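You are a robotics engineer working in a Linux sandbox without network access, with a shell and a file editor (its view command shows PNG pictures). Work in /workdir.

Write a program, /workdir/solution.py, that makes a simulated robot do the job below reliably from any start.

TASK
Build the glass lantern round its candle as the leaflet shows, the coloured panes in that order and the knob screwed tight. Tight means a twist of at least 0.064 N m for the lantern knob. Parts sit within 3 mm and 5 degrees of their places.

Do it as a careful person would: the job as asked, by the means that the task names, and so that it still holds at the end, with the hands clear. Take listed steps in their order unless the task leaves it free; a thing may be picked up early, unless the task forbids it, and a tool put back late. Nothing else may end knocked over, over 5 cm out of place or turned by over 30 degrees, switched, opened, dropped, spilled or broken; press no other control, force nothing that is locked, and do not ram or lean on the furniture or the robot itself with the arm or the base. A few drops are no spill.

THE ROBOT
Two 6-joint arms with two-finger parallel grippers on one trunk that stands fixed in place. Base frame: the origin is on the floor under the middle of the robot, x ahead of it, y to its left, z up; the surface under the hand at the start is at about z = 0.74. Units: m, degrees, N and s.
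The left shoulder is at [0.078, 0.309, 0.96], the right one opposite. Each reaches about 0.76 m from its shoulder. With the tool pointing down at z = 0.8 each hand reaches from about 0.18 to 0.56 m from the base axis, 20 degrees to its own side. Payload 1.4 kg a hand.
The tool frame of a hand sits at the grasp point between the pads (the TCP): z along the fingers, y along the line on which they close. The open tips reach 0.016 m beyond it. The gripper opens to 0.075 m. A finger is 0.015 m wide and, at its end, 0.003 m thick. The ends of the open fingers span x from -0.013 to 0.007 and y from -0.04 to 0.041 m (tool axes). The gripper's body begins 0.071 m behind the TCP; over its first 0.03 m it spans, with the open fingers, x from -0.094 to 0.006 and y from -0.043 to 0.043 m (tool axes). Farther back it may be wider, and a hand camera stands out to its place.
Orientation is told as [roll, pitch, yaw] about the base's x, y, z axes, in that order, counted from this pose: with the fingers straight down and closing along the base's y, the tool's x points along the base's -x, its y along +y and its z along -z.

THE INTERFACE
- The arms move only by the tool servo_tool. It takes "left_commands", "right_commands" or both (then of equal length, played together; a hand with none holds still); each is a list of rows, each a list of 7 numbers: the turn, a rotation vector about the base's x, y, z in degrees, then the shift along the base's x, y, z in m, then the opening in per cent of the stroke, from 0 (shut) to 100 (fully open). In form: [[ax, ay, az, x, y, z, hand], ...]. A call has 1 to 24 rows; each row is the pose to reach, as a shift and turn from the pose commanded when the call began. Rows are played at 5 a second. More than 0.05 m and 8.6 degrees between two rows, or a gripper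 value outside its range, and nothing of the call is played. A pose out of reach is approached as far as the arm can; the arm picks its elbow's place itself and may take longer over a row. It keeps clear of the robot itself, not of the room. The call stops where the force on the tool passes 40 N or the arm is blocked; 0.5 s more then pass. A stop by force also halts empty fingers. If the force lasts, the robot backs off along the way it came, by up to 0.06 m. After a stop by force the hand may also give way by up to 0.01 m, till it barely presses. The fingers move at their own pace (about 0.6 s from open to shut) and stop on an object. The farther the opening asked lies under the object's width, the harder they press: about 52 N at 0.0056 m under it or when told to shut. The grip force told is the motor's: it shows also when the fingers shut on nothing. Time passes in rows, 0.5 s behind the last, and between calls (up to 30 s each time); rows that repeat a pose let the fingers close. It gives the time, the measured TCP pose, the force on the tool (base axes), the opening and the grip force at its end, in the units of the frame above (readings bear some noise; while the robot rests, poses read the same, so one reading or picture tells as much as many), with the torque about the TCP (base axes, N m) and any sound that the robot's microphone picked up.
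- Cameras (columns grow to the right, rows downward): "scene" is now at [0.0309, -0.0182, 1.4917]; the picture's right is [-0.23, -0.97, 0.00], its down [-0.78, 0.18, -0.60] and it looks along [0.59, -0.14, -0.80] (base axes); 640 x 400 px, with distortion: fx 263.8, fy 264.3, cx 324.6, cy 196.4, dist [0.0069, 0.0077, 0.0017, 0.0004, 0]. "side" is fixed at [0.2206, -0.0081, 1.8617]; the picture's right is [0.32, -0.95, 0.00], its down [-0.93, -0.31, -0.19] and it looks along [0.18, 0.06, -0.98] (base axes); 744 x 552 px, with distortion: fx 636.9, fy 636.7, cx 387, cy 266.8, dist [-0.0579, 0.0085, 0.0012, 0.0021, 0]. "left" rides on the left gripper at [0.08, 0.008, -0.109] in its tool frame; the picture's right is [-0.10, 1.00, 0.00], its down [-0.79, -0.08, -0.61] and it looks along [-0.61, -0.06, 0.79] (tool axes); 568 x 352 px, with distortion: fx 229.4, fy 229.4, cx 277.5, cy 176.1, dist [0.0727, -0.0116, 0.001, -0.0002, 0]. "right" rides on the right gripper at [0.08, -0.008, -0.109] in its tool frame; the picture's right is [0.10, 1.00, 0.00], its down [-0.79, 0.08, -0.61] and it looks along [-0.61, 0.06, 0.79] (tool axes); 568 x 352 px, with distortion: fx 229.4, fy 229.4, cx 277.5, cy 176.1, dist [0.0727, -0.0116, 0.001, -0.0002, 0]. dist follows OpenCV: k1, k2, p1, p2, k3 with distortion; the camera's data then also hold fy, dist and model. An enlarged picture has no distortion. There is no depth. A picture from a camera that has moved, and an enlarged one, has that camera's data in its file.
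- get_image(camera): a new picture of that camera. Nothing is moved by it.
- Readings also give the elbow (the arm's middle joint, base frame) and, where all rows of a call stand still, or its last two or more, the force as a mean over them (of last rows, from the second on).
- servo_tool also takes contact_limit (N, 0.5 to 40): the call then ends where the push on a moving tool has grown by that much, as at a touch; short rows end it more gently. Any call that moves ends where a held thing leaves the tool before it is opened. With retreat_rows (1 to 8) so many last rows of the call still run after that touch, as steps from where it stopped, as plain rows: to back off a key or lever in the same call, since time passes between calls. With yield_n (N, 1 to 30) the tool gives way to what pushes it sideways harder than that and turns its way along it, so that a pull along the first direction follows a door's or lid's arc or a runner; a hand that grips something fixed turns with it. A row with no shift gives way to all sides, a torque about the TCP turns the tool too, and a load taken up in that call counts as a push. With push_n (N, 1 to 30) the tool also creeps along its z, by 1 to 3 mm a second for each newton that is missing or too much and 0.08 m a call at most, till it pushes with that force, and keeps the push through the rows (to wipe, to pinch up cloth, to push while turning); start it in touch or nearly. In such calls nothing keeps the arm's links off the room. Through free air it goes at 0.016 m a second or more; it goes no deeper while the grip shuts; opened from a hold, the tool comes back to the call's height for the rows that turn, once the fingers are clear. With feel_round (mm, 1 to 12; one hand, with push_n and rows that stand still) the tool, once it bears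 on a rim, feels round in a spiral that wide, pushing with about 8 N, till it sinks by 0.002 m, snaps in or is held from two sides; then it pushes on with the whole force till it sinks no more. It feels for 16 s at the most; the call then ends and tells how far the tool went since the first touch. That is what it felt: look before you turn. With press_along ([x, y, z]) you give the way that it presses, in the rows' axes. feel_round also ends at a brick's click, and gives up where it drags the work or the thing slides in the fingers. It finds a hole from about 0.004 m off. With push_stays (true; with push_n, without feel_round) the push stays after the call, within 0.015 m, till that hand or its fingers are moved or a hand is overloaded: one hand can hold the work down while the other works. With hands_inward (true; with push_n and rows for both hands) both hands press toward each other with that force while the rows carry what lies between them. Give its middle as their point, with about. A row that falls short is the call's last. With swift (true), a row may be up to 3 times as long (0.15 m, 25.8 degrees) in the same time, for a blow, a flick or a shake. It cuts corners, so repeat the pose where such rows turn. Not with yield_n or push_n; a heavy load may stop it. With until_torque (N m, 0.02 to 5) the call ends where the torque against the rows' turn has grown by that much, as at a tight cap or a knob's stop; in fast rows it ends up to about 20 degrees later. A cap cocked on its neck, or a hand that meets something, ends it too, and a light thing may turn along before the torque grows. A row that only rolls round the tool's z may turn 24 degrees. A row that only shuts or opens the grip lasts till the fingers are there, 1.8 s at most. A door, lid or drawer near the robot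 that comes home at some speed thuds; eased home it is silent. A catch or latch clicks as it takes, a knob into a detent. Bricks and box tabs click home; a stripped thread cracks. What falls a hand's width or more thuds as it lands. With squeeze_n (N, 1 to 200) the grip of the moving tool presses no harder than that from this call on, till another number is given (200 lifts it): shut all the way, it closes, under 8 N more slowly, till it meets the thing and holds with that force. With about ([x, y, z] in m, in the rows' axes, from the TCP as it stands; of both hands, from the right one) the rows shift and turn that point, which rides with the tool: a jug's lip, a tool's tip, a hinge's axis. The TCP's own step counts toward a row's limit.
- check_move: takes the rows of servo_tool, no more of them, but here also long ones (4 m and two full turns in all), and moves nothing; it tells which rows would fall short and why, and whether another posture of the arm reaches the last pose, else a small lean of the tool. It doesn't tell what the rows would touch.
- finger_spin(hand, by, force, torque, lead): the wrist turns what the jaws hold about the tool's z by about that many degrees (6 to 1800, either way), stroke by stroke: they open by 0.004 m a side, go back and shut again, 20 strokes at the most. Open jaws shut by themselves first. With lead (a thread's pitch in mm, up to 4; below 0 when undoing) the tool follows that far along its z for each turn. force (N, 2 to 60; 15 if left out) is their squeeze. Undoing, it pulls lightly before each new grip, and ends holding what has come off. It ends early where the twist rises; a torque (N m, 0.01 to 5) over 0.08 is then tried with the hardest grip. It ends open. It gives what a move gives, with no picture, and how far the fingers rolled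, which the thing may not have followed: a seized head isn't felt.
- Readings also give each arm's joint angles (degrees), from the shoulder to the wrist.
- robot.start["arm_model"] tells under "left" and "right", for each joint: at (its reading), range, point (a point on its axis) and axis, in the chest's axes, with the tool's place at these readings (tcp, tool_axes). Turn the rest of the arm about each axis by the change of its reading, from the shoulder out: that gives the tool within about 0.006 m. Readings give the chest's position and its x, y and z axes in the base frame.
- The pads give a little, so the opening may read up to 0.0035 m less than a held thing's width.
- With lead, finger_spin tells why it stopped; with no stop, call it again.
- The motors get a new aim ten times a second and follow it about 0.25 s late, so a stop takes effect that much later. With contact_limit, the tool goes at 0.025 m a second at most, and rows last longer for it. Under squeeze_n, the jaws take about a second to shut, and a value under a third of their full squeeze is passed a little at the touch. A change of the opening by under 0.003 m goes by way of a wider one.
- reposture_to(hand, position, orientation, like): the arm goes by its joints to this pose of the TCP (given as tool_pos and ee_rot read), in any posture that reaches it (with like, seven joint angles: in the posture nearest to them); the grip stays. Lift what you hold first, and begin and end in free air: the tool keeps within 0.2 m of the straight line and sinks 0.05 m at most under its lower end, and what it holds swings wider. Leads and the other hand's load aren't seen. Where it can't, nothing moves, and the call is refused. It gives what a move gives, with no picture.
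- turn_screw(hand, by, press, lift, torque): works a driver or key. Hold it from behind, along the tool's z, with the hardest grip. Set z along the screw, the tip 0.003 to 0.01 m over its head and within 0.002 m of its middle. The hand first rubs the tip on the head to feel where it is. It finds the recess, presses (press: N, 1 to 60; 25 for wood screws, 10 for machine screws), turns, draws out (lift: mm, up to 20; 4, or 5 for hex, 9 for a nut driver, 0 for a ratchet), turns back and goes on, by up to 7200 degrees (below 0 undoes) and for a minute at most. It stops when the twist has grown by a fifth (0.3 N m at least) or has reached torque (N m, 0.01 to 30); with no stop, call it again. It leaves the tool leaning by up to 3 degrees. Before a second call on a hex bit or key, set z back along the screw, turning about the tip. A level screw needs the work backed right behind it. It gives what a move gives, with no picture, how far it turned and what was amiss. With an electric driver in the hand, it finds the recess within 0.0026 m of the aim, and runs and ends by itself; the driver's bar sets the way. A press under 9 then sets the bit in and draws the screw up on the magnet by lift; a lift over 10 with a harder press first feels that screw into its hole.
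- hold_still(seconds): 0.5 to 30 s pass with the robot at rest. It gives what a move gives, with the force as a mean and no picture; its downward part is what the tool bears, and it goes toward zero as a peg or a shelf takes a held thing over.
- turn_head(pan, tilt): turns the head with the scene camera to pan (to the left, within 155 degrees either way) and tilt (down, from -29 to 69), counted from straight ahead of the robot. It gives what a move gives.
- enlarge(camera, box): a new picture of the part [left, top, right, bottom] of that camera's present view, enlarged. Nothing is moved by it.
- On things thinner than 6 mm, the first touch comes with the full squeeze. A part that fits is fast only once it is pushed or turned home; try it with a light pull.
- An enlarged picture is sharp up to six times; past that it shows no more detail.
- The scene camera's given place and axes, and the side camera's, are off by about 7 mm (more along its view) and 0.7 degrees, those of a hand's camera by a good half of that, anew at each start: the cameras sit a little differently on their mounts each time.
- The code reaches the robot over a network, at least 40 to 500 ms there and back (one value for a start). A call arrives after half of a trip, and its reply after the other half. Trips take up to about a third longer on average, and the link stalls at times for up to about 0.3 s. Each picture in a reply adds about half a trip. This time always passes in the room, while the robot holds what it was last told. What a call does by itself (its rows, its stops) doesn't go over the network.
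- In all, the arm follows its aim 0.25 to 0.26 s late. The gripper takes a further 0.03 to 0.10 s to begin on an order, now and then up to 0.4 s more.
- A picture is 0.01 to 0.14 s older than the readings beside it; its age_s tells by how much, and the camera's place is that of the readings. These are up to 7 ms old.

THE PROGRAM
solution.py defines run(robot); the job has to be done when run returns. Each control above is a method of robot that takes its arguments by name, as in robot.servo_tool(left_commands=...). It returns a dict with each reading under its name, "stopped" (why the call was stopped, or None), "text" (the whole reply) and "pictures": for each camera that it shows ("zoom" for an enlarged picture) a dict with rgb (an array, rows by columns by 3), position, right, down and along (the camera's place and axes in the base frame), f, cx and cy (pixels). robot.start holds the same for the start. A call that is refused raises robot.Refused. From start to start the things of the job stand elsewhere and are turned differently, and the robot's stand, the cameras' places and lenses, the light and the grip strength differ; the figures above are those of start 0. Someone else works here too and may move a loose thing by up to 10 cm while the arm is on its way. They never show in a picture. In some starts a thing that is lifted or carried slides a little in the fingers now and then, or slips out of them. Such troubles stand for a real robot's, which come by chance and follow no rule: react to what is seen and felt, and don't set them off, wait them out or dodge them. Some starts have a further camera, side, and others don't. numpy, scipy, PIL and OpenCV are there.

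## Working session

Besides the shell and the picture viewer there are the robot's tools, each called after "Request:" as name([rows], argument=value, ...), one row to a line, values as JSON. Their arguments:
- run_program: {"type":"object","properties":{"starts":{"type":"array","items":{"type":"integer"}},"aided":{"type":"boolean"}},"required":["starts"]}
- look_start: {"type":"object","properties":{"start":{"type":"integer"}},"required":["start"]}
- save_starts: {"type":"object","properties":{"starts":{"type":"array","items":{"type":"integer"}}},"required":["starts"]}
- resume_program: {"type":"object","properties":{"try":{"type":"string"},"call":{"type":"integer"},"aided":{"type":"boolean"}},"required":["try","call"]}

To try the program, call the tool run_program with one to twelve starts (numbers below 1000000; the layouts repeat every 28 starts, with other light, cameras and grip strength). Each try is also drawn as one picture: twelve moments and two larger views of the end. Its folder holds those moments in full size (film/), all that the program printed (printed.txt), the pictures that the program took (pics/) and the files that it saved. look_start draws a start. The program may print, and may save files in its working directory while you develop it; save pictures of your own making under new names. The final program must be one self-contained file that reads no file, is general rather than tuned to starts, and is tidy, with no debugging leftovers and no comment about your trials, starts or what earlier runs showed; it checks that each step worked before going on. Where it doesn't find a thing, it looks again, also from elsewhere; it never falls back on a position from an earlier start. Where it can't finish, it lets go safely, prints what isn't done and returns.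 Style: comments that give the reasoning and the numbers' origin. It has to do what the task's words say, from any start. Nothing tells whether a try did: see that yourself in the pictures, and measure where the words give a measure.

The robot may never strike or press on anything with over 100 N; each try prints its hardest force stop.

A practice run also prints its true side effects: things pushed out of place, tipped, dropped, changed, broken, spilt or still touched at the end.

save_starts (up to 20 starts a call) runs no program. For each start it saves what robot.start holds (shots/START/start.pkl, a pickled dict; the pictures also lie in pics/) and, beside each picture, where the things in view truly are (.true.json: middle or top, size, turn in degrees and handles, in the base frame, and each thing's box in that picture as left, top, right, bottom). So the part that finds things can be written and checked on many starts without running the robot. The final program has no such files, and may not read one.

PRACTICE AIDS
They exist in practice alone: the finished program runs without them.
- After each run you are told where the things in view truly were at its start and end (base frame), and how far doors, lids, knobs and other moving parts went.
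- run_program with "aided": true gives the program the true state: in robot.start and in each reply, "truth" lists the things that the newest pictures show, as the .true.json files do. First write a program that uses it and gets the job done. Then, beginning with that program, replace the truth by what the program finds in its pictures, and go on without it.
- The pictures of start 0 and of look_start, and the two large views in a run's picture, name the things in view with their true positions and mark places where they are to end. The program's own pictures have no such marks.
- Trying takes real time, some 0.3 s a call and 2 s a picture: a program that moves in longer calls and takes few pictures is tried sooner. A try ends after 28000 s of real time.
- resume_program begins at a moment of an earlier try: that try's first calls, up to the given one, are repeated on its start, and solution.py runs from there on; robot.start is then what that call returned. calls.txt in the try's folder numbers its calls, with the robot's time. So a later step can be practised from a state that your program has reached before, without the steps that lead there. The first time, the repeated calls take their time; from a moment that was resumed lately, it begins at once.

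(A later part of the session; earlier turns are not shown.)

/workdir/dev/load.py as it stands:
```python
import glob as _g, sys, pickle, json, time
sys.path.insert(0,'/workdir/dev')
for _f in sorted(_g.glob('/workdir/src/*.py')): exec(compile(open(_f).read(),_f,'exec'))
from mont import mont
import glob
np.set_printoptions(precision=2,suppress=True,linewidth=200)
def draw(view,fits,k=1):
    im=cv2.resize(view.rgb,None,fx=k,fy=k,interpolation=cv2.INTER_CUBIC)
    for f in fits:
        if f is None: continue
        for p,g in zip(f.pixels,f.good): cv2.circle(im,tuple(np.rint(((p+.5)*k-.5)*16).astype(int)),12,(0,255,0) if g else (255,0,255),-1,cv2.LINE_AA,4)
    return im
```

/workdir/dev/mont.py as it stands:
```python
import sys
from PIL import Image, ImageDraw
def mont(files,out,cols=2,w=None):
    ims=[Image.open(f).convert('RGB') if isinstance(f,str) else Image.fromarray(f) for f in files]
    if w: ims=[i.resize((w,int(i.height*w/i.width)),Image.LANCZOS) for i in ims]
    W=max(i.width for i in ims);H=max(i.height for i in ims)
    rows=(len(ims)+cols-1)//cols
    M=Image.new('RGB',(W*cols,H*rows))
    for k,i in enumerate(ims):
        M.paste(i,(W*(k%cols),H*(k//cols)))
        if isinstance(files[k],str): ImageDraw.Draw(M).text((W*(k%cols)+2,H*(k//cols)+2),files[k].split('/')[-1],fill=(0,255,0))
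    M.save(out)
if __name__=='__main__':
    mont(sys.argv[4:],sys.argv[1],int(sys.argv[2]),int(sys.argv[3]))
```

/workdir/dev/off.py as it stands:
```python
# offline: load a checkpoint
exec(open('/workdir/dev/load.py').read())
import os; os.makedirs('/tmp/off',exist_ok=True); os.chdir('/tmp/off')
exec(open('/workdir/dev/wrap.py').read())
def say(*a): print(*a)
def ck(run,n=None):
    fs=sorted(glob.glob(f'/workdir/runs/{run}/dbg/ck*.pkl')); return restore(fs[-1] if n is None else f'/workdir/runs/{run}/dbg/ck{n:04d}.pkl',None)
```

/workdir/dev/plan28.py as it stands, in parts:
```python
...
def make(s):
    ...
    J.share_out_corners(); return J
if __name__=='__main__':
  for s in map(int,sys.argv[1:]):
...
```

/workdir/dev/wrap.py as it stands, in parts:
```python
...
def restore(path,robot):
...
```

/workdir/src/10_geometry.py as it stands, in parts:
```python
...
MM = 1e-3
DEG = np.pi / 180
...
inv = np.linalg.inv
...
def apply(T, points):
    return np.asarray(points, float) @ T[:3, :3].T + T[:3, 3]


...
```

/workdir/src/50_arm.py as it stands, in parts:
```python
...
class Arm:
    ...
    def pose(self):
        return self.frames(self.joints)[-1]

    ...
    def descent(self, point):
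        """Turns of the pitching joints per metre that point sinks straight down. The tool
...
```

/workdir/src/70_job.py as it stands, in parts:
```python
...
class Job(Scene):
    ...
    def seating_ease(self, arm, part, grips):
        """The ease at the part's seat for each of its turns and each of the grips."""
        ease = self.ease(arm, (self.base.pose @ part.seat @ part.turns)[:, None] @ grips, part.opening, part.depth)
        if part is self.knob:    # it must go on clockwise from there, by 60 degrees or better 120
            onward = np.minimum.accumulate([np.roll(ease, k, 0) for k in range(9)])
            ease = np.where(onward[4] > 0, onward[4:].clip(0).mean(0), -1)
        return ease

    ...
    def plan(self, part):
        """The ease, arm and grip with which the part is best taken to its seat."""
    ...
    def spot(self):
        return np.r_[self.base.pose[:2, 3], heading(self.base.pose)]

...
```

View /workdir/runs/023_start0/film.png

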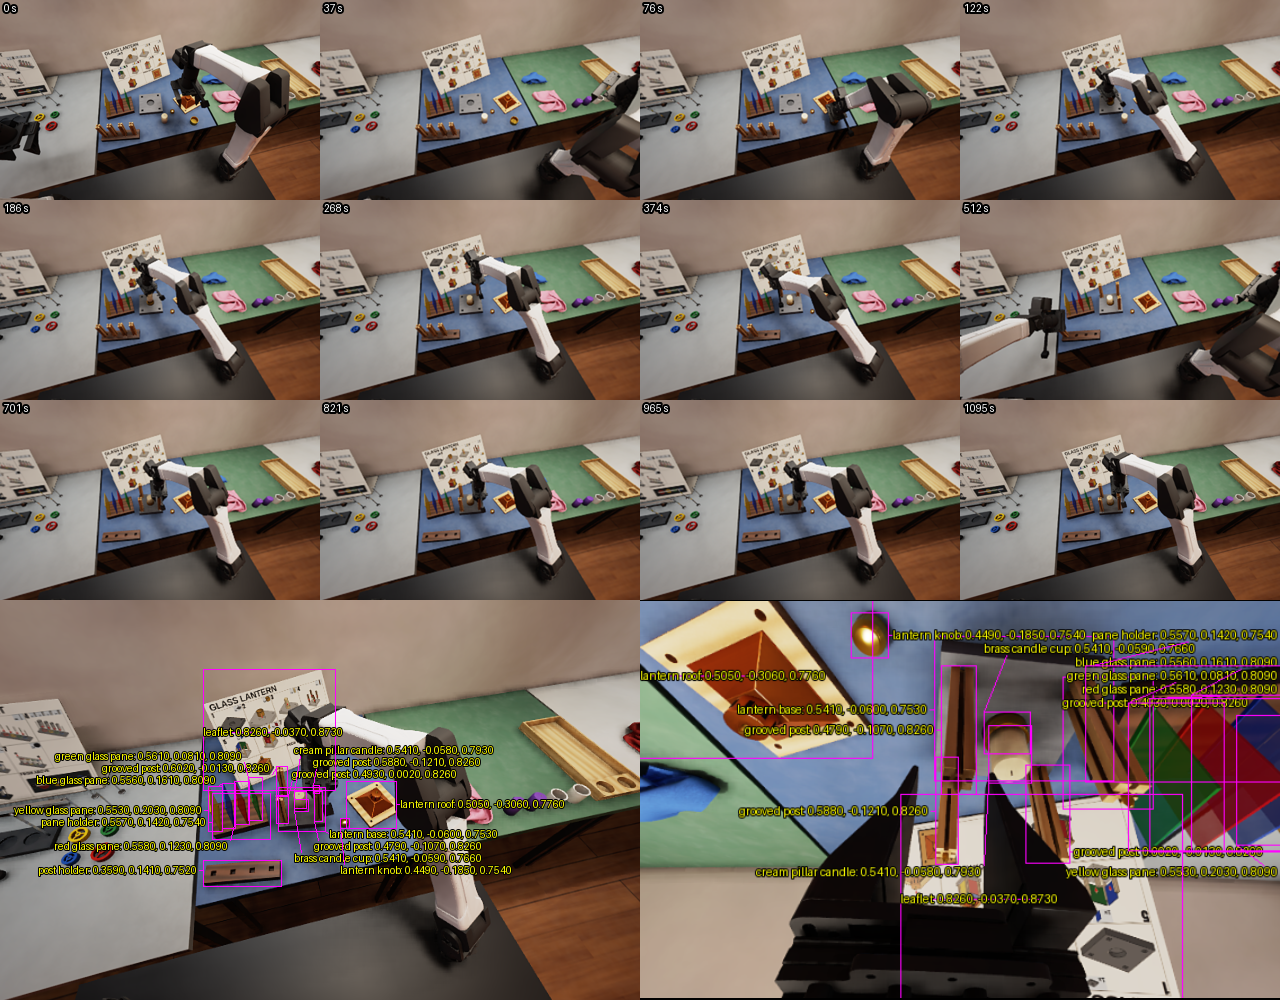

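```bash
cd /workdir; for s in 36 33 13 38; do echo == $s; awk '/> shift_base/{f=1} /CHECKPOINT/{f=0} f' runs/023_start$s/log.txt | grep -E "pursue|grasp|TROUBLE" | cut -c1-130 | awk 'NR<4 || NR%3==0 || /grasp|TROUBLE/' | head -22; done
cat > /tmp/a.py <<'E'
exec(open('/workdir/dev/off.py').read())
for s in (0,36,33,13,38):
    fs=sorted(glob.glob(f'/workdir/runs/023_start{s}/dbg/ck*.pkl'))
    a,b=restore(fs[0],None),restore(fs[-1],None)
    print(s,(a.spot()/[MM,MM,DEG]).round(),((b.spot()-a.spot())/[MM,MM,DEG]).round())
E
python3 /tmp/a.py
```

```text
== 36
333 t597 > grasp right post 4 tilt 15 pad [  0.   0. 112.] q [ 10.  49. -29. -34.   2.   6.]
341 t622   pursue r [ 531 -205  869] err [ 16.6 -13.7   0.4] [-2.5 -3.   2.2] F [3.9, -2.7, 3.4] [-0.07, 0.05, 0.39]
344 t625   pursue r [ 522 -200  869] err [ 7.2 -9.1  0.8] [-2.2 -2.  -1.6] F [4.5, -3.9, 0.4] [-0.26, -0.19, 0.28]
353 t634   pursue r [ 503 -187  870] err [ 1.2 -3.3  1.1] [-0.7 -0.5 -0.7] F [4.7, -5.0, -0.2] [-0.62, -0.5, -0.14]
362 t642   pursue r [ 497 -184  870] err [ 5.3 -1.   1.8] [ 0.1 -1.3 -1.2] F [7.8, -6.7, 2.2] [-0.72, -0.45, -0.48]
371 t649   pursue r [ 494 -183  871] err [2.2 0.9 2.2] [ 0.1 -0.8 -0.1] F [9.0, -6.0, 2.3] [-0.69, -0.48, -0.68]
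380 t655   pursue r [ 493 -181  871] err [1.3 1.9 2.3] [ 0.2 -0.5  0.4] F [9.4, -5.7, 4.8] [-0.68, -0.47, -0.73]
386 t660 TROUBLE in shift_base : the right arm stopped: stopped in row 5 (right hand): the arm was blocked; the commanded pose is 
399 t677 > grasp right post 4 tilt 15 pad [  0.   0. 112.] q [ 14.  42. -18. -38.  -2. -10.]
413 t702   pursue r [ 499 -185  870] err [7.7 1.1 0.4] [-0.  -2.1  0.1] F [2.9, 0.1, 1.0] [0.0, -0.29, -0.01]
422 t710   pursue r [ 497 -186  870] err [5.2 0.2 0.9] [ 0.  -1.2 -0. ] F [5.7, -0.7, 0.1] [0.01, -0.43, 0.06]
431 t716   pursue r [ 493 -187  870] err [ 1.7 -0.7  0.9] [ 0.1 -0.7  0. ] F [6.0, -0.5, 0.7] [-0.01, -0.41, 0.02]
440 t722   pursue r [ 491 -186  870] err [-0.5  0.4  1.3] [-0.1  0.  -0.2] F [4.5, -0.2, 0.8] [-0.03, -0.45, -0.06]
449 t728   pursue r [ 490 -185  870] err [-0.9  1.1  1.2] [0.1 0.1 0.2] F [5.3, 0.4, 2.0] [0.0, -0.38, -0.07]
458 t734   pursue r [ 490 -186  870] err [-0.8  0.4  1. ] [0.1 0.1 0.2] F [6.3, 0.4, 4.7] [-0.01, -0.34, -0.09]
467 t739   pursue r [ 491 -186  870] err [-0.6  0.3  0.7] [0.1 0.  0.1] F [4.1, -0.6, 4.5] [0.04, -0.31, -0.1]
476 t745   pursue r [ 491 -186  870] err [-0.8  0.6  0.5] [0.1 0.2 0.2] F [3.4, -0.4, 4.4] [0.04, -0.25, -0.04]
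485 t750   pursue r [ 490 -186  869] err [-1.1  0.3  0.1] [ 0.1 -0.   0.1] F [4.8, 0.5, 6.4] [0.03, -0.16, -0.08]
525 t801 > grasp right post 4 tilt 15 pad [  0.   0. 112.] q [ 14.  42. -17. -39.  -3. -12.]
532 t817   pursue r [ 501 -185  869] err [10.8 -0.5  0.2] [ 0.2 -1.9 -0.1] F [1.7, -1.2, 3.1] [-0.03, -0.03, 0.06]
541 t825   pursue r [ 498 -185  870] err [ 7.3 -0.3  0.8] [ 0.  -1.8 -0.1] F [3.5, 0.0, -0.9] [-0.04, -0.37, 0.0]
550 t832   pursue r [ 494 -186  870] err [ 3.1 -0.9  1.1] [-0.2 -0.7 -0.1] F [3.1, -0.9, 0.5] [-0.08, -0.44, -0.08]
== 33
284 t472 > grasp left post 3 tilt 15 pad [  0.   0. 112.] q [-48.  38. -12. -40.  -7. -27.]
292 t490   pursue l [339 -21 868] err [  5.7 -11.    0.5] [-1.9 -0.9  2.7] F [1.2, -3.4, 2.3] [0.1, 0.08, 0.46]
295 t493   pursue l [338 -18 869] err [ 4.7 -7.9  0.7] [-2.  -1.3  0.6] F [1.5, -3.3, 1.8] [0.03, 0.12, 0.6]
304 t501   pursue l [338 -14 869] err [ 4.4 -3.2  1.3] [-0.9 -1.2 -0.9] F [1.9, -3.7, -1.1] [-0.36, -0.17, 0.22]
313 t509   pursue l [337 -12 869] err [ 3.  -1.7  1.6] [-0.6 -1.  -0. ] F [4.3, -5.2, -0.3] [-0.41, -0.33, 0.23]
322 t517   pursue l [333  -6 869] err [ 6.1 -3.5  1.6] [-0.4 -1.3  0.9] F [4.7, -6.2, 0.6] [-0.35, -0.5, 0.3]
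331 t524   pursue l [330  -1 870] err [3.5 1.1 1.7] [-0.2 -1.2 -0.1] F [6.7, -5.0, -0.1] [-0.42, -0.65, 0.24]
340 t532   pursue l [329  -1 870] err [3.  1.5 2.1] [-0.  -0.9  0.1] F [9.1, -5.5, 0.5] [-0.31, -0.8, 0.25]
343 t534 TROUBLE in shift_base : the left arm stopped: stopped in row 5 (left hand): the arm was blocked; the commanded pose is no
360 t554 > grasp left post 3 tilt 15 pad [  0.   0. 112.] q [-48.  37. -10. -36.  12.  53.]
369 t578   pursue l [330 -15 868] err [10.4 -0.6 -0.1] [-0.1 -1.6  0.3] F [1.0, -0.6, 3.3] [0.01, -0.06, -0.01]
378 t585   pursue l [328 -14 868] err [8.  0.5 0.2] [ 0.1 -2.1  0.7] F [4.4, 0.9, -0.9] [0.05, -0.46, -0.04]
387 t593   pursue l [324 -14 869] err [4.1 0.5 0.9] [ 0.  -0.9  0.2] F [6.1, 0.9, 0.4] [0.09, -0.53, -0.01]
396 t600   pursue l [320 -14 869] err [ 0.6 -0.1  0.9] [-0.1 -0.2  0.4] F [7.9, 0.8, 1.6] [0.08, -0.53, 0.09]
405 t606   pursue l [319 -14 869] err [-0.2 -0.1  0.7] [-0.2 -0.2  0. ] F [8.0, -0.3, 2.9] [0.07, -0.5, 0.13]
414 t611   pursue l [319 -14 869] err [-0.9  0.   0.9] [-0.1 -0.1  0. ] F [7.0, 0.6, 2.9] [0.08, -0.5, 0.11]
423 t617   pursue l [319 -14 869] err [-0.9 -0.1  1. ] [-0.1 -0.   0. ] F [6.3, 1.4, 2.9] [0.07, -0.48, 0.09]
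== 13
== 38
236 t408 > grasp left post 3 tilt 20 pad [  0.   0. 112.] q [-33.  45. -22. -43.   1.   5.]
249 t443 TROUBLE in shift_base : the fingers do not get round the post 3
263 t462 > grasp left post 3 tilt 20 pad [  0.   0. 112.] q [-33.  45. -22. -43.   1.   5.]
276 t488   pursue l [459  50 869] err [-1.6 -6.8  0.5] [-1.7  0.6  0.1] F [-0.7, -4.0, 0.3] [-0.23, -0.01, 0.34]
285 t497   pursue l [457  79 869] err [0.  1.  0.3] [0.2 0.3 0.1] F [-0.7, -4.9, 1.0] [-0.48, 0.08, 0.25]
294 t507   pursue l [448 128 869] err [9.7 0.7 0.8] [ 0.  -2.4 -0.7] F [3.2, -5.1, -1.1] [-0.42, -0.16, 0.19]
303 t516   pursue l [445 132 870] err [6.3 5.3 1.9] [ 0.9 -1.6  0.1] F [4.9, -3.4, -0.6] [-0.24, -0.42, 0.06]
312 t524   pursue l [444 131 871] err [5.1 4.  3. ] [ 0.8 -1.2  0.5] F [6.3, -1.2, -0.1] [-0.04, -0.63, 0.02]
0 [540. -56.  -7.] [ 1. -2. -0.]
36 [ 579. -143.   16.] [-20.  16. -15.]
33 [408. -70.  13.] [-10.   5.  -8.]
13 [490. 111.  13.] [ 0. -0. -0.]
38 [541.  47. -28.] [ -8.  40. -40.]
```

```bash
cd /workdir
cat > /tmp/lay.py <<'E'
exec(open('/workdir/dev/plan28.py').read().split("if __name__")[0])
def draw_layout(J,extra=(),W=300):
    im=np.full((W*3//4,W,3),255,np.uint8)
    P=lambda p:np.rint(np.c_[(0.42-np.atleast_2d(p)[:,1])/0.84*W,(0.8-np.atleast_2d(p)[:,0])/0.84*W]).astype(np.int32)
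    cv2.polylines(im,[P(J.table)],True,(200,150,100))
    for t in J.things:
        if t.parent is None:
            c={'base':(120,120,120),'roof':(0,120,255),'cup':(0,200,200),'candle':(0,180,0),'knob':(0,0,255),'leaflet':(220,220,220)}.get(t.name,(50,80,120))
            cv2.fillConvexPoly(im,cv2.convexHull(P(t.hull)),c)
    for T in extra: cv2.polylines(im,[cv2.convexHull(P(apply(T,J.base.shape.hull)))],True,(255,0,255))
    return im
if __name__=='__main__':
    Job.share_out_corners=lambda s:None
    ims=[]
    for s in range(28):
        im=draw_layout(make(s),W=228); cv2.putText(im,str(s),(3,14),0,.5,(0,0,0)); ims.append(im)
    ims+=[ims[0]*0]*2
    cv2.imwrite('/workdir/view/lay.png',np.vstack([np.hstack(ims[i:i+6]) for i in range(0,30,6)]))
E
python3 /tmp/lay.py
```

```text
(no output)
```

View /workdir/view/lay.png

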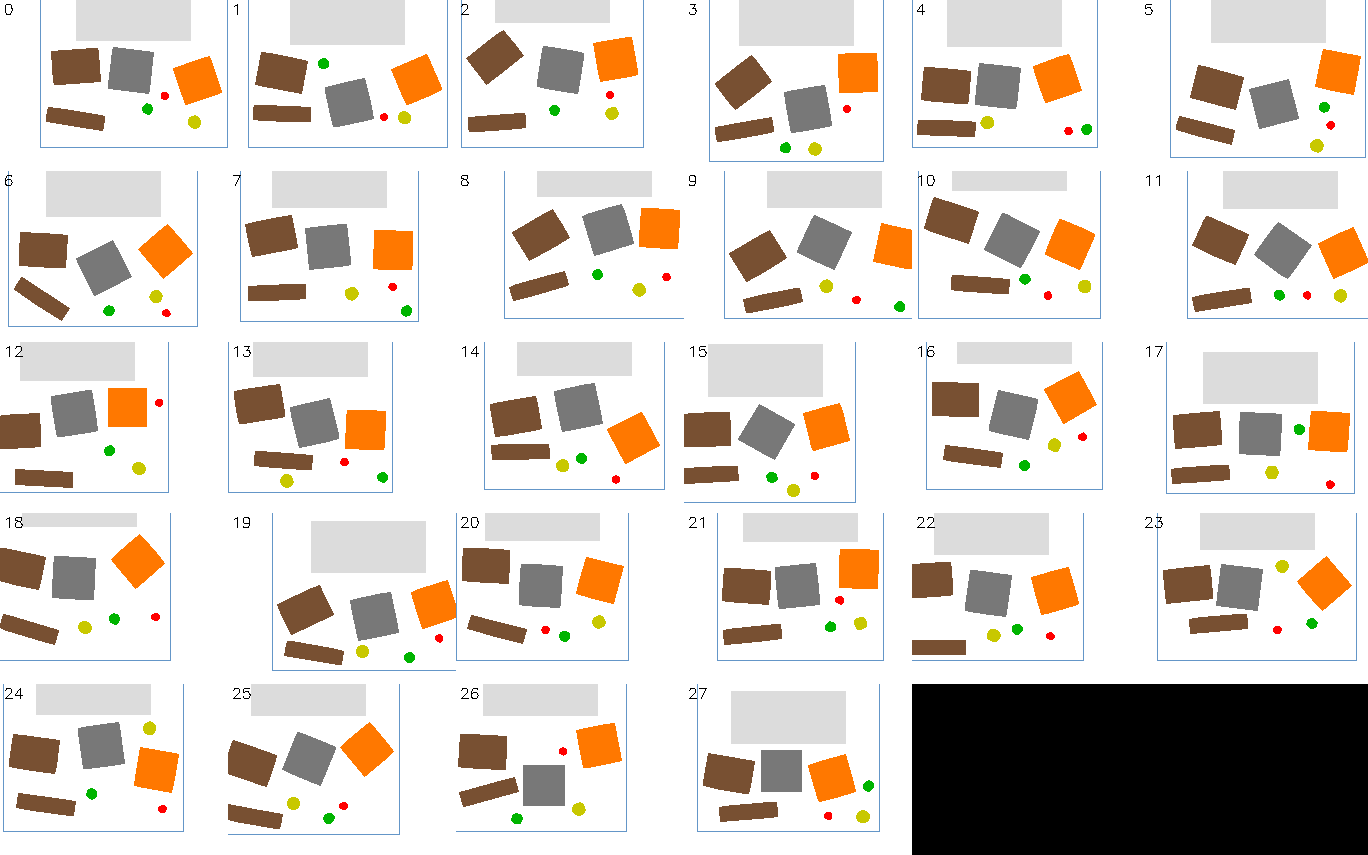

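```bash
cd /workdir; show(){ awk -v a=$2 -v b=$3 '$1>=a && $1<=b' runs/$1/log.txt | cut -c1-${4:-170}; }; declare -f show > dev/show.sh; echo == 58; show 023_start58 44 49; show 023_start58 307 313 | tail -14; echo == 33; show 023_start33 96 102 | tail -10
```

```text
== 58
44 t92   land .2345. [-0.3 0.1 0.2 | 2.0 -0.2 1.7] trim [-0.4  0.8 -0.6  0.2  0.3  0. ]
45 t92   look left cup:0.94/105[-0.0 0.0 0.0 | 0.4 0.2 0.1]
47 t97   pursue l [ 376 -152  804] err [ -3.    4.  -17.8] [ 1.6  1.1 -0. ] F [1.3, -1.1, -1.2] [0.0, 0.02, 0.01]
48 t100   pursue l [ 378 -155  821] err [-1.  1. -1.] [ 0.5  0.3 -0. ] F [0.4, -0.5, -1.1] [-0.04, 0.01, -0.01]
48 t100 CHECKPOINT bring left cup
49 t100   look left cup:0.94/68[2.2 0.4 0.0 | 0.7 -0.8 0.0]
49 t100 TROUBLE in bring left cup : out of the left arm's reach
49 t100 CHECKPOINT recover cup
308 t625   look scene base:0.97/155[-0.0 -0.0 0.0 | -0.0 -0.0 -0.0] post_3:0.90/139[-0.0 -0.0 -0.0 | -0.0 -0.0 0.0]
308 t625   off [-0.1 0.1 -0.1 | -0.4 0.1 20.4] mis 6.79 sd [0.09 0.05 0.16 0.08 0.14 0.22]
309 t629   at [1.3 -0.3 -0.0 | -0.4 0.4 12.6] F[-0.6, -1.4, 2.4]
310 t629   look left base:0.99/124[0.0 -0.0 -0.0 | 0.0 -0.1 -0.1] post_3:0.91/195[-0.8 -0.1 -0.1 | 0.1 -1.4 -1.9]
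311 t629   look scene base:0.99/147[-0.0 0.0 0.0 | -0.0 0.0 -0.0] post_3:0.93/131[0.0 -0.0 -0.1 | 0.0 0.1 -0.0]
311 t629   off [0.5 -0.4 -0.2 | -0.2 -1.1 11.3] mis 3.83 sd [0.18 0.07 0.25 0.11 0.23 0.29]
311 t629 > lower left post 3
311 t629   at [0.5 -0.4 -0.2 | -0.2 -1.1 11.3] F[-0.6, -1.4, 2.4]
312 t632   pursue l [493  92 878] err [-1.6  1.7 11.9] [-0.5 -0.5 -0.2] F [-0.3, 1.0, 6.7] [0.09, 0.24, -0.03]
312 t632   at [0.6 -0.4 -0.2 | -0.6 -0.7 10.0] F[-0.3, 1.0, 6.7]
313 t635   pursue l [493  92 877] err [-1.3  1.4 11.1] [-0.4 -0.4 -0.1] F [-2.6, 0.4, 8.0] [0.1, 0.27, 0.01]
313 t635   at [0.4 -0.4 -0.1 | -0.4 -0.6 9.1] F[-2.6, 0.4, 8.0]
313 t635 TROUBLE in lower left post 3 : the post 3 jams
313 t635 CHECKPOINT recover post 3
== 33
99 t165 > lower right candle
99 t165   at [-0.2 0.2 0.6 | -0.6 0.2 19.1] F[0.3, 0.5, 0.0]
100 t168   pursue r [404 -72 817] err [0.5 0.5 5.9] [-0.2  0.1  0.6] F [-0.6, -0.3, 4.2] [-0.05, 0.05, 0.01]
100 t168   at [-0.1 0.2 0.6 | 0.2 0.6 5.2] F[-0.6, -0.3, 4.2]
101 t170   pursue r [404 -72 817] err [0.6 0.5 5.5] [-0.1 -0.   0.3] F [-0.2, -0.1, 9.4] [-0.06, 0.15, 0.01]
101 t170   at [-0.1 -0.0 0.3 | 0.5 0.5 4.8] F[-0.2, -0.1, 9.4]
102 t172   pursue r [404 -72 816] err [0.8 0.7 5. ] [-0.  -0.1  0.3] F [-0.5, -0.1, 12.3] [-0.09, 0.16, -0.01]
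102 t172   at [-0.0 -0.1 0.3 | 0.8 0.7 4.3] F[-0.5, -0.1, 12.3]
102 t172 TROUBLE in lower right candle : the candle jams
102 t172 CHECKPOINT recover candle
```

```bash
cd /workdir; . dev/show.sh; echo == 36; show 023_start36 164 179 130| grep -v "look"; echo == 38;  show 023_start38 236 249 130 | grep -v look; echo == 33; show 023_start33 636 650 130; echo == 23; show 023_start23 37 45 150
```

```text
== 36
165 t291   off [-0.6 0.0 -0.4 | 0.4 -0.7 2.0] mis 0.68 sd [0.22 0.08 0.33 0.14 0.38 0.22]
166 t291 CHECKPOINT place post 4
166 t291 > grasp right post 4 tilt 15 pad [  0.   0. 112.] q [ 45.  45. -23. -35.  -7. -29.]
167 t297   move r [390  32 931] err [ 3.5 -2.1  5.2] dq [-0.53 -0.55 -0.18 -0.03  0.19  0.41] w38.2 F [-0.9, -0.5, -0.1]
169 t300   move r [392  35 871] err [1.  0.6 4.9] dq [-0.04 -0.3  -0.58  0.54 -0.07 -0.27] w38.2 F [0.0, 0.3, 0.0]
171 t305   land .23456 [0.7 1.6 -0.3 | 7.0 -1.5 11.2] trim [ 0.4 -0.8  0.3 -0.4  0.  -0.1]
173 t311   land .23456 [-0.5 -1.7 0.3 | -5.4 1.2 -11.3] trim [ 0.4  0.   0.2 -0.3  0.1  0. ]
175 t316   land .234.. [0.8 0.5 -0.1 | 2.7 -1.0 5.3] trim [ 0.4 -0.3  0.2 -0.4  0.1  0. ]
177 t321   land .234.6 [0.7 0.4 -0.4 | 2.1 0.2 5.1] trim [ 0.4 -0.6  0.4 -0.4  0.1  0. ]
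179 t326   land .23456 [0.7 0.0 -0.2 | 1.6 -0.3 3.5] trim [ 0.4 -0.7  0.3 -0.4  0.1  0. ]
179 t326 TROUBLE in place post 4 : the fingers do not get round the post 4
179 t326 CHECKPOINT recover post 4
== 38
236 t408 CHECKPOINT make_room
236 t408 > shift_base
236 t408 > grasp left post 3 tilt 20 pad [  0.   0. 112.] q [-33.  45. -22. -43.   1.   5.]
237 t414   move l [459  32 930] err [2.1 3.4 3.5] dq [ 0.33 -0.52  0.17 -0.08  0.35 -0.31] w38.0 F [-1.6, 1.0, 0.2]
239 t417   move l [464  26 873] err [ 1.4 -0.2  5.6] dq [ 0.03 -0.48 -0.36  0.3   0.17  0.14] w38.0 F [0.7, 0.4, -0.4]
241 t423   land .2345. [0.4 1.8 -0.1 | 6.9 -1.0 9.6] trim [-0.3 -0.9  0.7 -0.9  0.1  0.1]
243 t428   land .2345. [0.1 -2.0 -0.2 | -6.6 -0.7 -11.9] trim [-0.3  0.1  0.4 -0.5  0.1  0.1]
245 t434   land .23456 [-0.3 0.6 0.1 | 3.5 0.3 6.5] trim [-0.3 -0.2  0.3 -0.4  0.1  0.1]
247 t439   land .234.. [-0.2 -1.3 0.0 | -3.7 -0.6 -6.5] trim [-0.3  0.2  0.  -0.2  0.1  0.1]
249 t443   land .234.. [-0.4 0.8 0.0 | 3.7 0.1 5.4] trim [-0.3 -0.   0.1 -0.2  0.1  0.1]
249 t443 TROUBLE in shift_base : the fingers do not get round the post 3
249 t443 CHECKPOINT recover blue pane
== 33
637 t1012   move l [ 177  550 1064] err [-3.5  5.6 -1.9] dq [ 2.66  1.48 -0.95  0.52 -3.09 -2.58] w21.4 F [-0.2, 0.8, 0.7]
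638 t1016   move r [440 128 917] err [ 2.7 -2.9  3.6] dq [-0.53 -0.66  0.26 -0.06  0.68  0.65] w21.2 F [-0.4, -2.1, 0.0]
639 t1016   look right red_pane:0.97/79[0.3 -0.1 -0.1 | 0.8 0.2 -0.7]
640 t1020   move r [450 132 869] err [-4.2  5.   6. ] dq [ 0.67 -0.6   0.01  0.15 -0.23 -0.56] w21.2 F [-0.7, -0.7, 0.0]
641 t1020   look right red_pane:0.99/91[0.2 -0.0 -0.0 | 0.1 1.2 -0.0]
642 t1025   land 1234.6 [1.4 0.4 -1.3 | 10.0 -4.6 10.6] trim [ 0.4 -0.9  0.7 -0.8 -0.3 -0.2]
643 t1025   look right red_pane:0.92/98[-0.1 0.0 -0.0 | 0.1 -0.0 0.2]
644 t1031   land 1234.. [-0.7 -0.7 1.2 | -9.4 0.2 -5.0] trim [ 0.4  0.  -0.1 -0.1 -0.3 -0.2]
645 t1031   look right red_pane:0.98/88[0.1 -0.1 0.0 | 0.2 0.1 -0.2]
646 t1036   land .2345. [-0.1 -0.7 0.5 | -6.9 -0.4 -3.1] trim [ 0.4  0.3 -0.2 -0.1  0.1 -0.2]
647 t1036   look right red_pane:0.96/91[0.0 -0.1 0.0 | 0.1 0.1 -0.2]
648 t1042   land .2345. [0.8 0.0 -1.1 | 7.9 -1.5 4.1] trim [ 0.4 -0.2  0.1 -0.4  0.2 -0.2]
649 t1042   look right red_pane:0.98/97[-0.0 0.0 -0.0 | -0.1 0.3 0.1]
650 t1046   land .234.. [-0.2 -0.4 0.4 | -5.4 0.1 -3.3] trim [ 0.4  0.2 -0.1 -0.3  0.2 -0.2]
650 t1046 TROUBLE in place red pane : the fingers do not get round the red pane
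650 t1046 CHECKPOINT recover red pane
== 23
38 t79   move r [595 -97 835] err [ 0.9 -4.6  4.2] dq [-0.4  -0.77  0.57 -0.11 -0.31 -0.25] w65.0 F [-2.2, -0.3, -0.3]
39 t79   look right cup:0.88/105[-0.0 -0.0 -0.0 | -0.2 -0.3 0.1]
40 t83   move r [603 -90 776] err [-0.8 -1.3  2.7] dq [-0.04 -0.45  0.18  0.41 -0.15  0.16] w65.0 F [-1.5, -0.1, -0.4]
41 t83   look right cup:0.86/108[-0.0 0.0 -0.0 | 0.6 0.1 0.2]
42 t89   land .23456 [-0.2 -0.5 0.1 | -2.1 1.2 0.9] trim [ 0.3  0.8 -0.5  0.4  0.2  0.2]
43 t89   look right cup:0.89/110[-0.0 0.0 -0.0 | 0.2 -0.2 0.2]
45 t96    ROBOT servo_tool stopped in row 11 (right hand): the held thing left the tool; the commanded pose is now the measured one right joints allow
45 t96 TROUBLE in place cup : the right arm stopped: stopped in row 11 (right hand): the held thing left the tool; the commanded pose is now the measu
45 t96 CHECKPOINT recover cup
```

```bash
cd /workdir; . dev/show.sh; echo == 38; show 023_start38 741 746 170 | tail -9; grep -E "^ *(743|744|745)\b" runs/023_start38/calls.txt | cut -c1-300; echo == 13;  show 023_start13 958 964 170 | tail -7; show 023_start13 823 825 300; python3 dev/mont.py view/m.png 3 560 runs/023_start58/dbg/{0307,0308,0310,0311}.jpg runs/023_start13/dbg/{0823,0824}.jpg
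cat > /tmp/a.py <<'E'
exec(open('/workdir/dev/off.py').read())
J=ck('023_start58',48); a=J.arms['left']; print(J.base.pose[:3,3],J.seating_ease(a,J.cup,inv(J.cup.value)[None])[:,0].max(),np.arccos(-J.cup.value[2,2])/DEG)
fs=sorted(glob.glob('/workdir/runs/023_start58/dbg/ck*')); J=restore(fs[0],None); print(J.plan(J.cup)[:2],J.cup.pose[:3,3])
for q in ([45,45,-23,-35,-7,-29],[-33,45,-22,-43,1,5],[10,20,10,-45,0,0],[10,60,-30,-60,0,0],[10,35,0,-95,0,0]):
    a.motors=np.array(q)*DEG; print(q,a.descent(np.eye(4)),a.descent(pose(p=(0,0,.11))))
E
python3 /tmp/a.py
```

```text
== 38
742 t1302   move l [533  90 996] err [ 3.   4.7 12.6] dq [ 0.55 -1.95  1.19 -1.41  0.23 -0.32] w53.8 F [-1.6, 1.1, -1.6]
743 t1302   look left base:None roof:0.95/360[0.6 0.1 -0.3 | -1.1 -0.1 -2.5] knob:0.84/139[0.3 -0.2 0.0 | 0.0 0.0 0.2]
744 t1302   look scene base:0.81/103[-0.0 -0.0 -0.0 | -0.0 -0.0 -0.0] roof:0.91/350[0.2 0.1 0.1 | -0.5 1.0 -0.2] knob:0.93/76[0.0 -0.1 -0.0 | -0.2 0.1 -0.0]
744 t1302   off [-0.3 -0.0 2.4 | 0.0 -0.5 5.8] mis 2.28 sd [0.26 0.26 3.38 0.13 0.13 0.11]
744 t1302   at [-0.3 -0.0 2.4 | 0.0 -0.5 5.8]
745 t1306 TROUBLE in screw left knob : the fingers missed the knob
745 t1306 CHECKPOINT recover knob
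743 1301.8 s enlarge
744 1302.1 s enlarge
745 1306.4 s servo_tool
== 13
961 t1673   move l [488 115 993] err [ 3.6  5.1 10.2] dq [ 0.8  -1.42  0.3  -0.93 -0.09 -0.66] w53.6 F [-1.2, 0.6, -0.4]
962 t1673   look left base:None roof:0.88/337[0.4 0.3 -0.2 | -0.9 -0.3 -1.4] knob:0.83/132[0.2 -0.5 0.1 | -0.0 -0.9 -0.6]
963 t1673   look scene base:0.76/100[0.0 -0.0 -0.0 | -0.0 -0.0 -0.0] roof:0.91/317[0.1 0.1 0.1 | -1.5 0.8 -0.4] knob:None
963 t1673   off [-0.5 0.1 4.4 | 0.8 -1.8 5.5] mis 2.38 sd [0.33 0.33 3.39 0.25 0.24 0.12]
963 t1673   at [-0.5 0.1 4.4 | 0.8 -1.8 5.5]
964 t1678 TROUBLE in screw left knob : the fingers missed the knob
964 t1678 CHECKPOINT recover knob
823 t1427   look left base:None post_1:None post_2:None post_4:None post_3:None roof:0.88/424[0.0 0.0 -0.0 | 0.0 -0.0 -0.0]
824 t1427   look scene base:0.77/95[0.0 -0.0 -0.0 | 0.0 -0.0 -0.0] post_1:None post_2:None post_4:0.99/123[0.0 -0.0 0.0 | -0.0 -0.0 -0.0] post_3:0.69/121[0.0 0.1 0.0 | -0.2 0.0 -0.0] roof:0.92/257[0.0 0.0 0.0 | -0.2 0.3 -0.1]
825 t1427   look right base:0.67/42[-0.0 -0.0 -0.0 | 0.2 -0.3 -0.1] post_1:0.91/257[0.0 -0.0 0.0 | -0.0 0.0 0.1] post_2:0.46/80[-0.0 0.0 0.0 | 0.0 0.0 -0.0] post_4:None post_3:0.87/89[0.0 0.0 -0.1 | -0.0 0.0 -0.0] roof:0.84/286[-0.0 0.0 -0.0 | -0.0 -0.0 -0.1]
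825 t1427 TROUBLE in enter left roof : the post 2 is not where it should be
825 t1427 CHECKPOINT recover roof
[0.54 0.03 0.74] -0.04156390331406134 19.85220673015068
(np.float64(0.7279689470273123), <__main__.Arm object at 0x7ffa2d462c40>) [ 0.38 -0.16  0.74]
[45, 45, -23, -35, -7, -29] [ 0.   -1.56  6.84 -7.28  0.    0.  ] [ 0.   -1.72  7.23 -7.01  0.    0.  ]
[-33, 45, -22, -43, 1, 5] [ 0.    1.33  1.62 -2.45  0.    0.  ] [ 0.   -1.91  7.87 -7.71  0.    0.  ]
[10, 20, 10, -45, 0, 0] [ 0.    1.74  1.7  -2.68  0.    0.  ] [ 0.    1.7   1.71 -2.91  0.    0.  ]
[10, 60, -30, -60, 0, 0] [ 0.    3.62 -3.56  1.93  0.    0.  ] [ 0.    3.71 -3.89  1.68  0.    0.  ]
[10, 35, 0, -95, 0, 0] [ 0.    1.53  1.54 -2.82  0.    0.  ] [ 0.    2.26 -1.82  1.56  0.    0.  ]
```

View /workdir/view/m.png

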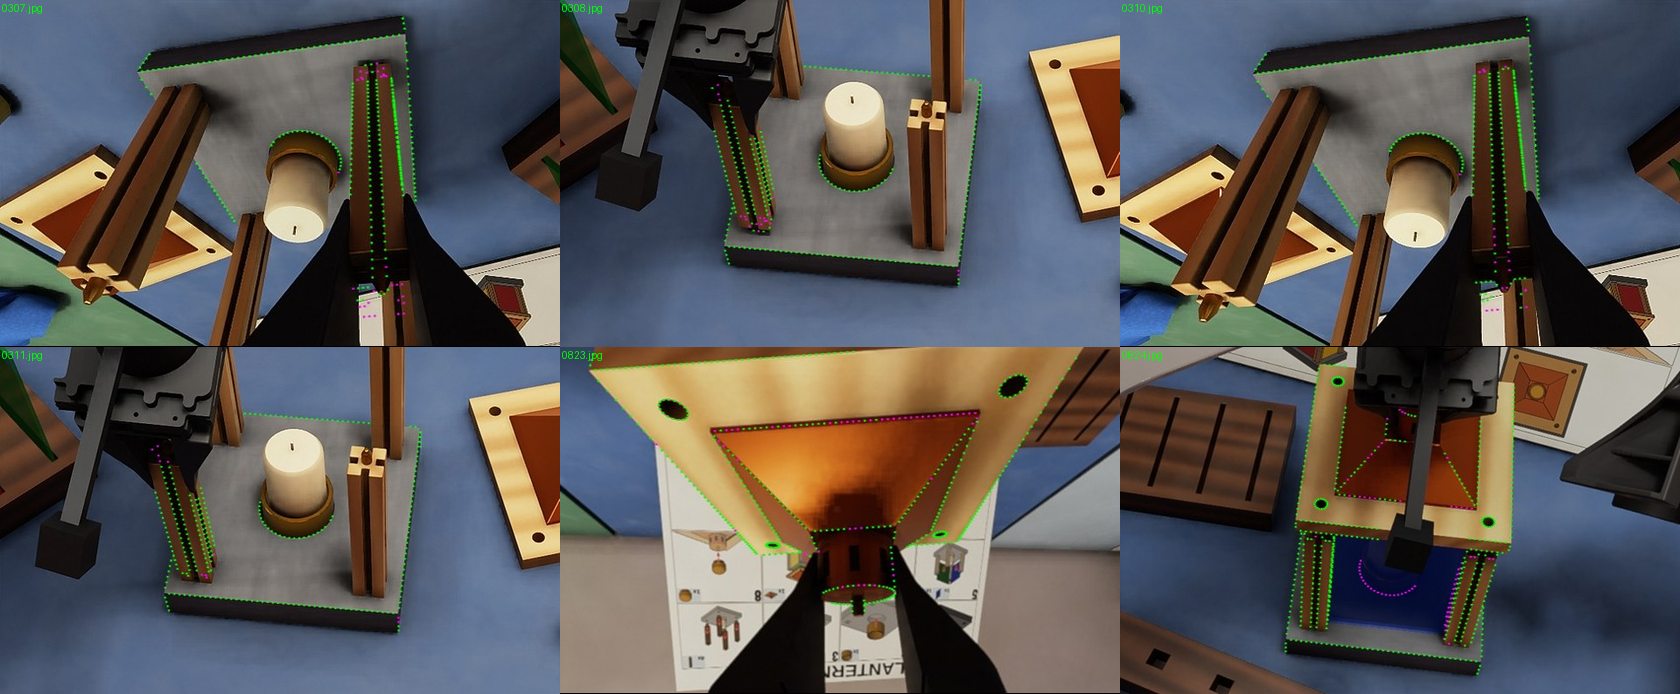

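```bash
cd /workdir; . dev/show.sh; grep -n "CHECKPOINT.*post 3" runs/023_start58/log.txt | head -3;  awk '/CHECKPOINT place post 3/{f=1} f' runs/023_start58/log.txt | grep -E "look|off" | head -12 | cut -c1-170; echo == 36; show 023_start36 790 820 150 | grep -v "look right"; echo == 38; show 023_start38 380 384 170 | tail -5; echo == 0; show 023_start0 206 212 330 | grep -v off
```

```text
378:286 t580 CHECKPOINT place post 3
385:292 t595 CHECKPOINT bring left post 3
423:313 t635 CHECKPOINT recover post 3
288 t587   look left post_3:0.99/199[0.1 -0.1 0.1 | 0.8 0.2 0.2]
290 t590   look left post_3:1.00/201[0.1 -0.0 0.1 | -0.1 0.1 -0.1]
293 t595   look left post_3:0.92/240[-0.4 -0.4 1.7 | 0.1 2.3 1.5]
295 t599   look left base:0.98/130[0.0 0.0 0.0 | 0.0 -0.3 -0.5] post_3:0.90/196[0.4 0.3 -0.2 | -0.5 -0.2 0.3]
296 t599   look scene base:0.98/172[-0.0 0.0 -0.0 | -0.3 0.1 -0.0] post_3:0.90/146[0.1 -0.0 -0.1 | -0.0 -0.1 0.1]
296 t599   off [1.3 -0.1 0.3 | -2.6 2.1 52.4] mis 17.48 sd [0.17 0.08 0.31 0.11 0.22 0.29]
299 t611   look left base:0.97/125[-0.0 -0.1 0.0 | 0.7 -0.1 0.3] post_3:0.86/211[-0.0 0.0 -0.0 | -0.0 0.0 0.0]
300 t611   look scene base:0.97/156[-0.0 0.0 0.0 | 0.0 -0.0 -0.0] post_3:0.91/140[0.0 0.0 -0.1 | 0.0 0.1 0.0]
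300 t611   off [0.0 0.4 -0.1 | -1.5 -1.3 28.5] mis 9.52 sd [0.13 0.07 0.23 0.09 0.19 0.26]
302 t618   look left base:0.95/132[0.0 0.0 0.0 | -0.1 0.2 -0.1] post_3:0.88/212[-0.0 0.0 0.0 | -0.0 -0.0 0.0]
303 t618   look scene base:0.97/160[-0.0 0.0 0.0 | 0.0 -0.0 -0.0] post_3:0.89/144[0.0 0.0 -0.1 | 0.0 0.1 -0.0]
303 t618   off [0.1 -0.1 -0.3 | 0.9 0.1 30.7] mis 10.22 sd [0.11 0.06 0.2  0.08 0.16 0.24]
== 36
790 t1125   look scene base:0.97/86[0.0 -0.0 0.0 | 0.0 0.0 0.0] pane_holder:0.96/79[-0.0 0.0 0.0 | 0.0 -0.0 0.0] post_holder:1.00/80[0.0 -0.0 0.0 | -0
790 t1125 CHECKPOINT place green pane
790 t1125 > grasp right green pane tilt 50 pad [  0.   0. 115.] q [ 35.  54. -27. -77.  -5.  -3.]
792 t1133   move l [ 207  546 1067] err [3.7 4.3 1.9] dq [ 0.01  1.09 -1.16 -0.13 -0.59 -0.7 ] w38.4 F [0.1, 0.9, 1.3]
793 t1137   move r [567  34 972] err [ -2.8 -15.5  54.3] dq [ 0.52 -3.65 -5.58  9.15 -6.33 -1.42] w20.9 F [0.5, 0.0, 0.0]
795 t1141   move r [576  43 904] err [ -6.5 -12.5  39.1] dq [ 0.76 -5.    0.13  5.25 -5.54 -1.05] w20.9 F [0.0, -0.6, 0.2]
797 t1147   land 123456 [4.1 -0.1 0.2 | -12.0 -16.8 -23.5] trim [-0.6  5.   0.2 -5.   5.   1.8]
799 t1152   land 12345. [1.7 -1.1 -0.0 | -12.1 -6.5 -12.9] trim [-0.5  6.  -0.1 -5.3  5.8  1.8]
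801 t1158   land .23456 [0.5 -0.4 0.1 | -4.6 -2.2 -6.9] trim [-0.5  6.4 -0.4 -5.3  6.1  1.8]
803 t1163   land .2345. [0.6 -0.6 -0.1 | -6.0 -0.7 -5.2] trim [-0.5  6.8 -0.5 -5.3  6.3  1.8]
805 t1168   land .2345. [1.0 -0.6 -0.2 | -3.4 -2.0 -2.9] trim [-0.5  7.  -0.7 -5.1  6.6  1.8]
805 t1168 TROUBLE in place green pane : the fingers do not get round the green pane
805 t1168 CHECKPOINT recover green pane
807 t1171   move l [ 207  546 1067] err [1.  1.6 1. ] dq [ 0.    0.38 -0.48  0.01 -0.07 -0.18] w38.4 F [0.6, 0.7, -0.2]
810 t1175   move r [582  40 904] err [ -1.8 -14.4  35.9] dq [ 0.51 -3.31 -2.56  7.03 -6.23 -1.6 ] w20.9 F [-0.6, -1.7, -0.5]
812 t1179   move r [567  20 994] err [  0.1 -14.3  37.3] dq [ 0.46  0.23 -8.88  9.83 -6.32 -1.33] w20.9 F [-0.1, -0.4, -0.5]
813 t1182   move r [ 567   21 1050] err [ -0.4 -14.1  42.8] dq [  0.66   7.04 -23.07  16.79  -7.04  -1.76] w20.9 F [0.8, 0.7, -0.4]
814 t1182   look scene base:0.98/83[0.0 0.0 0.0 | 0.0 0.0 0.0] pane_holder:0.96/79[-0.0 0.0 0.0 | 0.0 -0.0 0.0] post_holder:1.00/80[0.0 -0.0 0.0 | -0.
815 t1182   look scene roof:None
816 t1182   look scene knob:None
816 t1182 TROUBLE in recover green pane : no clear way for the right arm
816 t1182 CHECKPOINT recover green pane
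818 t1188   move l [ 208  547 1068] err [ 0.7  1.  -0.1] dq [ 0.03  0.31 -0.22 -0.   -0.17 -0.33] w38.4 F [-0.3, -0.6, -0.6]
820 t1190   move r [ 566   21 1050] err [ 0. -0.  0.] dq [-0.  0. -0.  0. -0. -0.] w20.9 F [0.7, -0.2, 0.2]
820 t1190 TROUBLE in recover green pane : out of the right arm's reach
820 t1190 CHECKPOINT recover green pane
== 38
383 t649   look scene base:0.97/79[0.0 -0.0 -0.0 | -0.0 0.0 -0.0] post_2:0.95/117[0.0 0.0 -0.0 | 0.0 -0.1 0.0] post_1:0.79/70[-1.1 0.3 -2.0 | -0.5 -0.4 -0.3] JUMP-post_1:
384 t649   look right base:1.00/20[0.0 -0.0 -0.0 | 0.1 0.0 -0.0] post_2:0.98/119[0.0 0.0 0.0 | 0.0 0.0 -0.1] post_1:0.78/153[0.4 0.7 0.6 | 0.6 -0.1 -3.4] JUMP-post_1:0.95
384 t649   off [0.7 0.6 0.1 | -0.1 -1.7 155.4] mis 52.05 sd [0.12 0.37 0.23 0.51 0.24 0.36]
384 t649 TROUBLE in enter left blue pane : no clear way for the right arm
384 t649 CHECKPOINT recover blue pane
== 0
206 t393   look scene base:1.00/156[0.0 0.0 -0.1 | -0.1 0.0 -0.0] post_2:0.96/97[-0.1 0.7 -0.5 | -2.6 -0.2 -0.7]
207 t393   look scene base:1.00/96[0.0 -0.0 -0.0 | 0.1 0.0 -0.0] pane_holder:0.99/89[-0.0 -0.0 -0.0 | -0.0 0.0 -0.0] post_holder:0.34/82[-0.0 0.0 -0.0 | -0.0 0.0 0.0] JUMP-post_holder:0.99/80[0.0 -0.0 -0.8 | -3.1 2.3 0.0] roof:None knob:0.68/142[0.0 0.0 0.0 | 0.0 -0.0 -0.0]
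208 t393   look scene roof:0.20/25[0.0 0.0 0.0 | -0.0 0.0 0.0]
208 t393 CHECKPOINT recover post 3
210 t397   move l [ 180  540 1069] err [-0.1 -0.1 -0. ] dq [-0.   -0.01  0.01  0.01  0.02  0.04] w75.1 F [-0.1, -0.1, 0.6]
```

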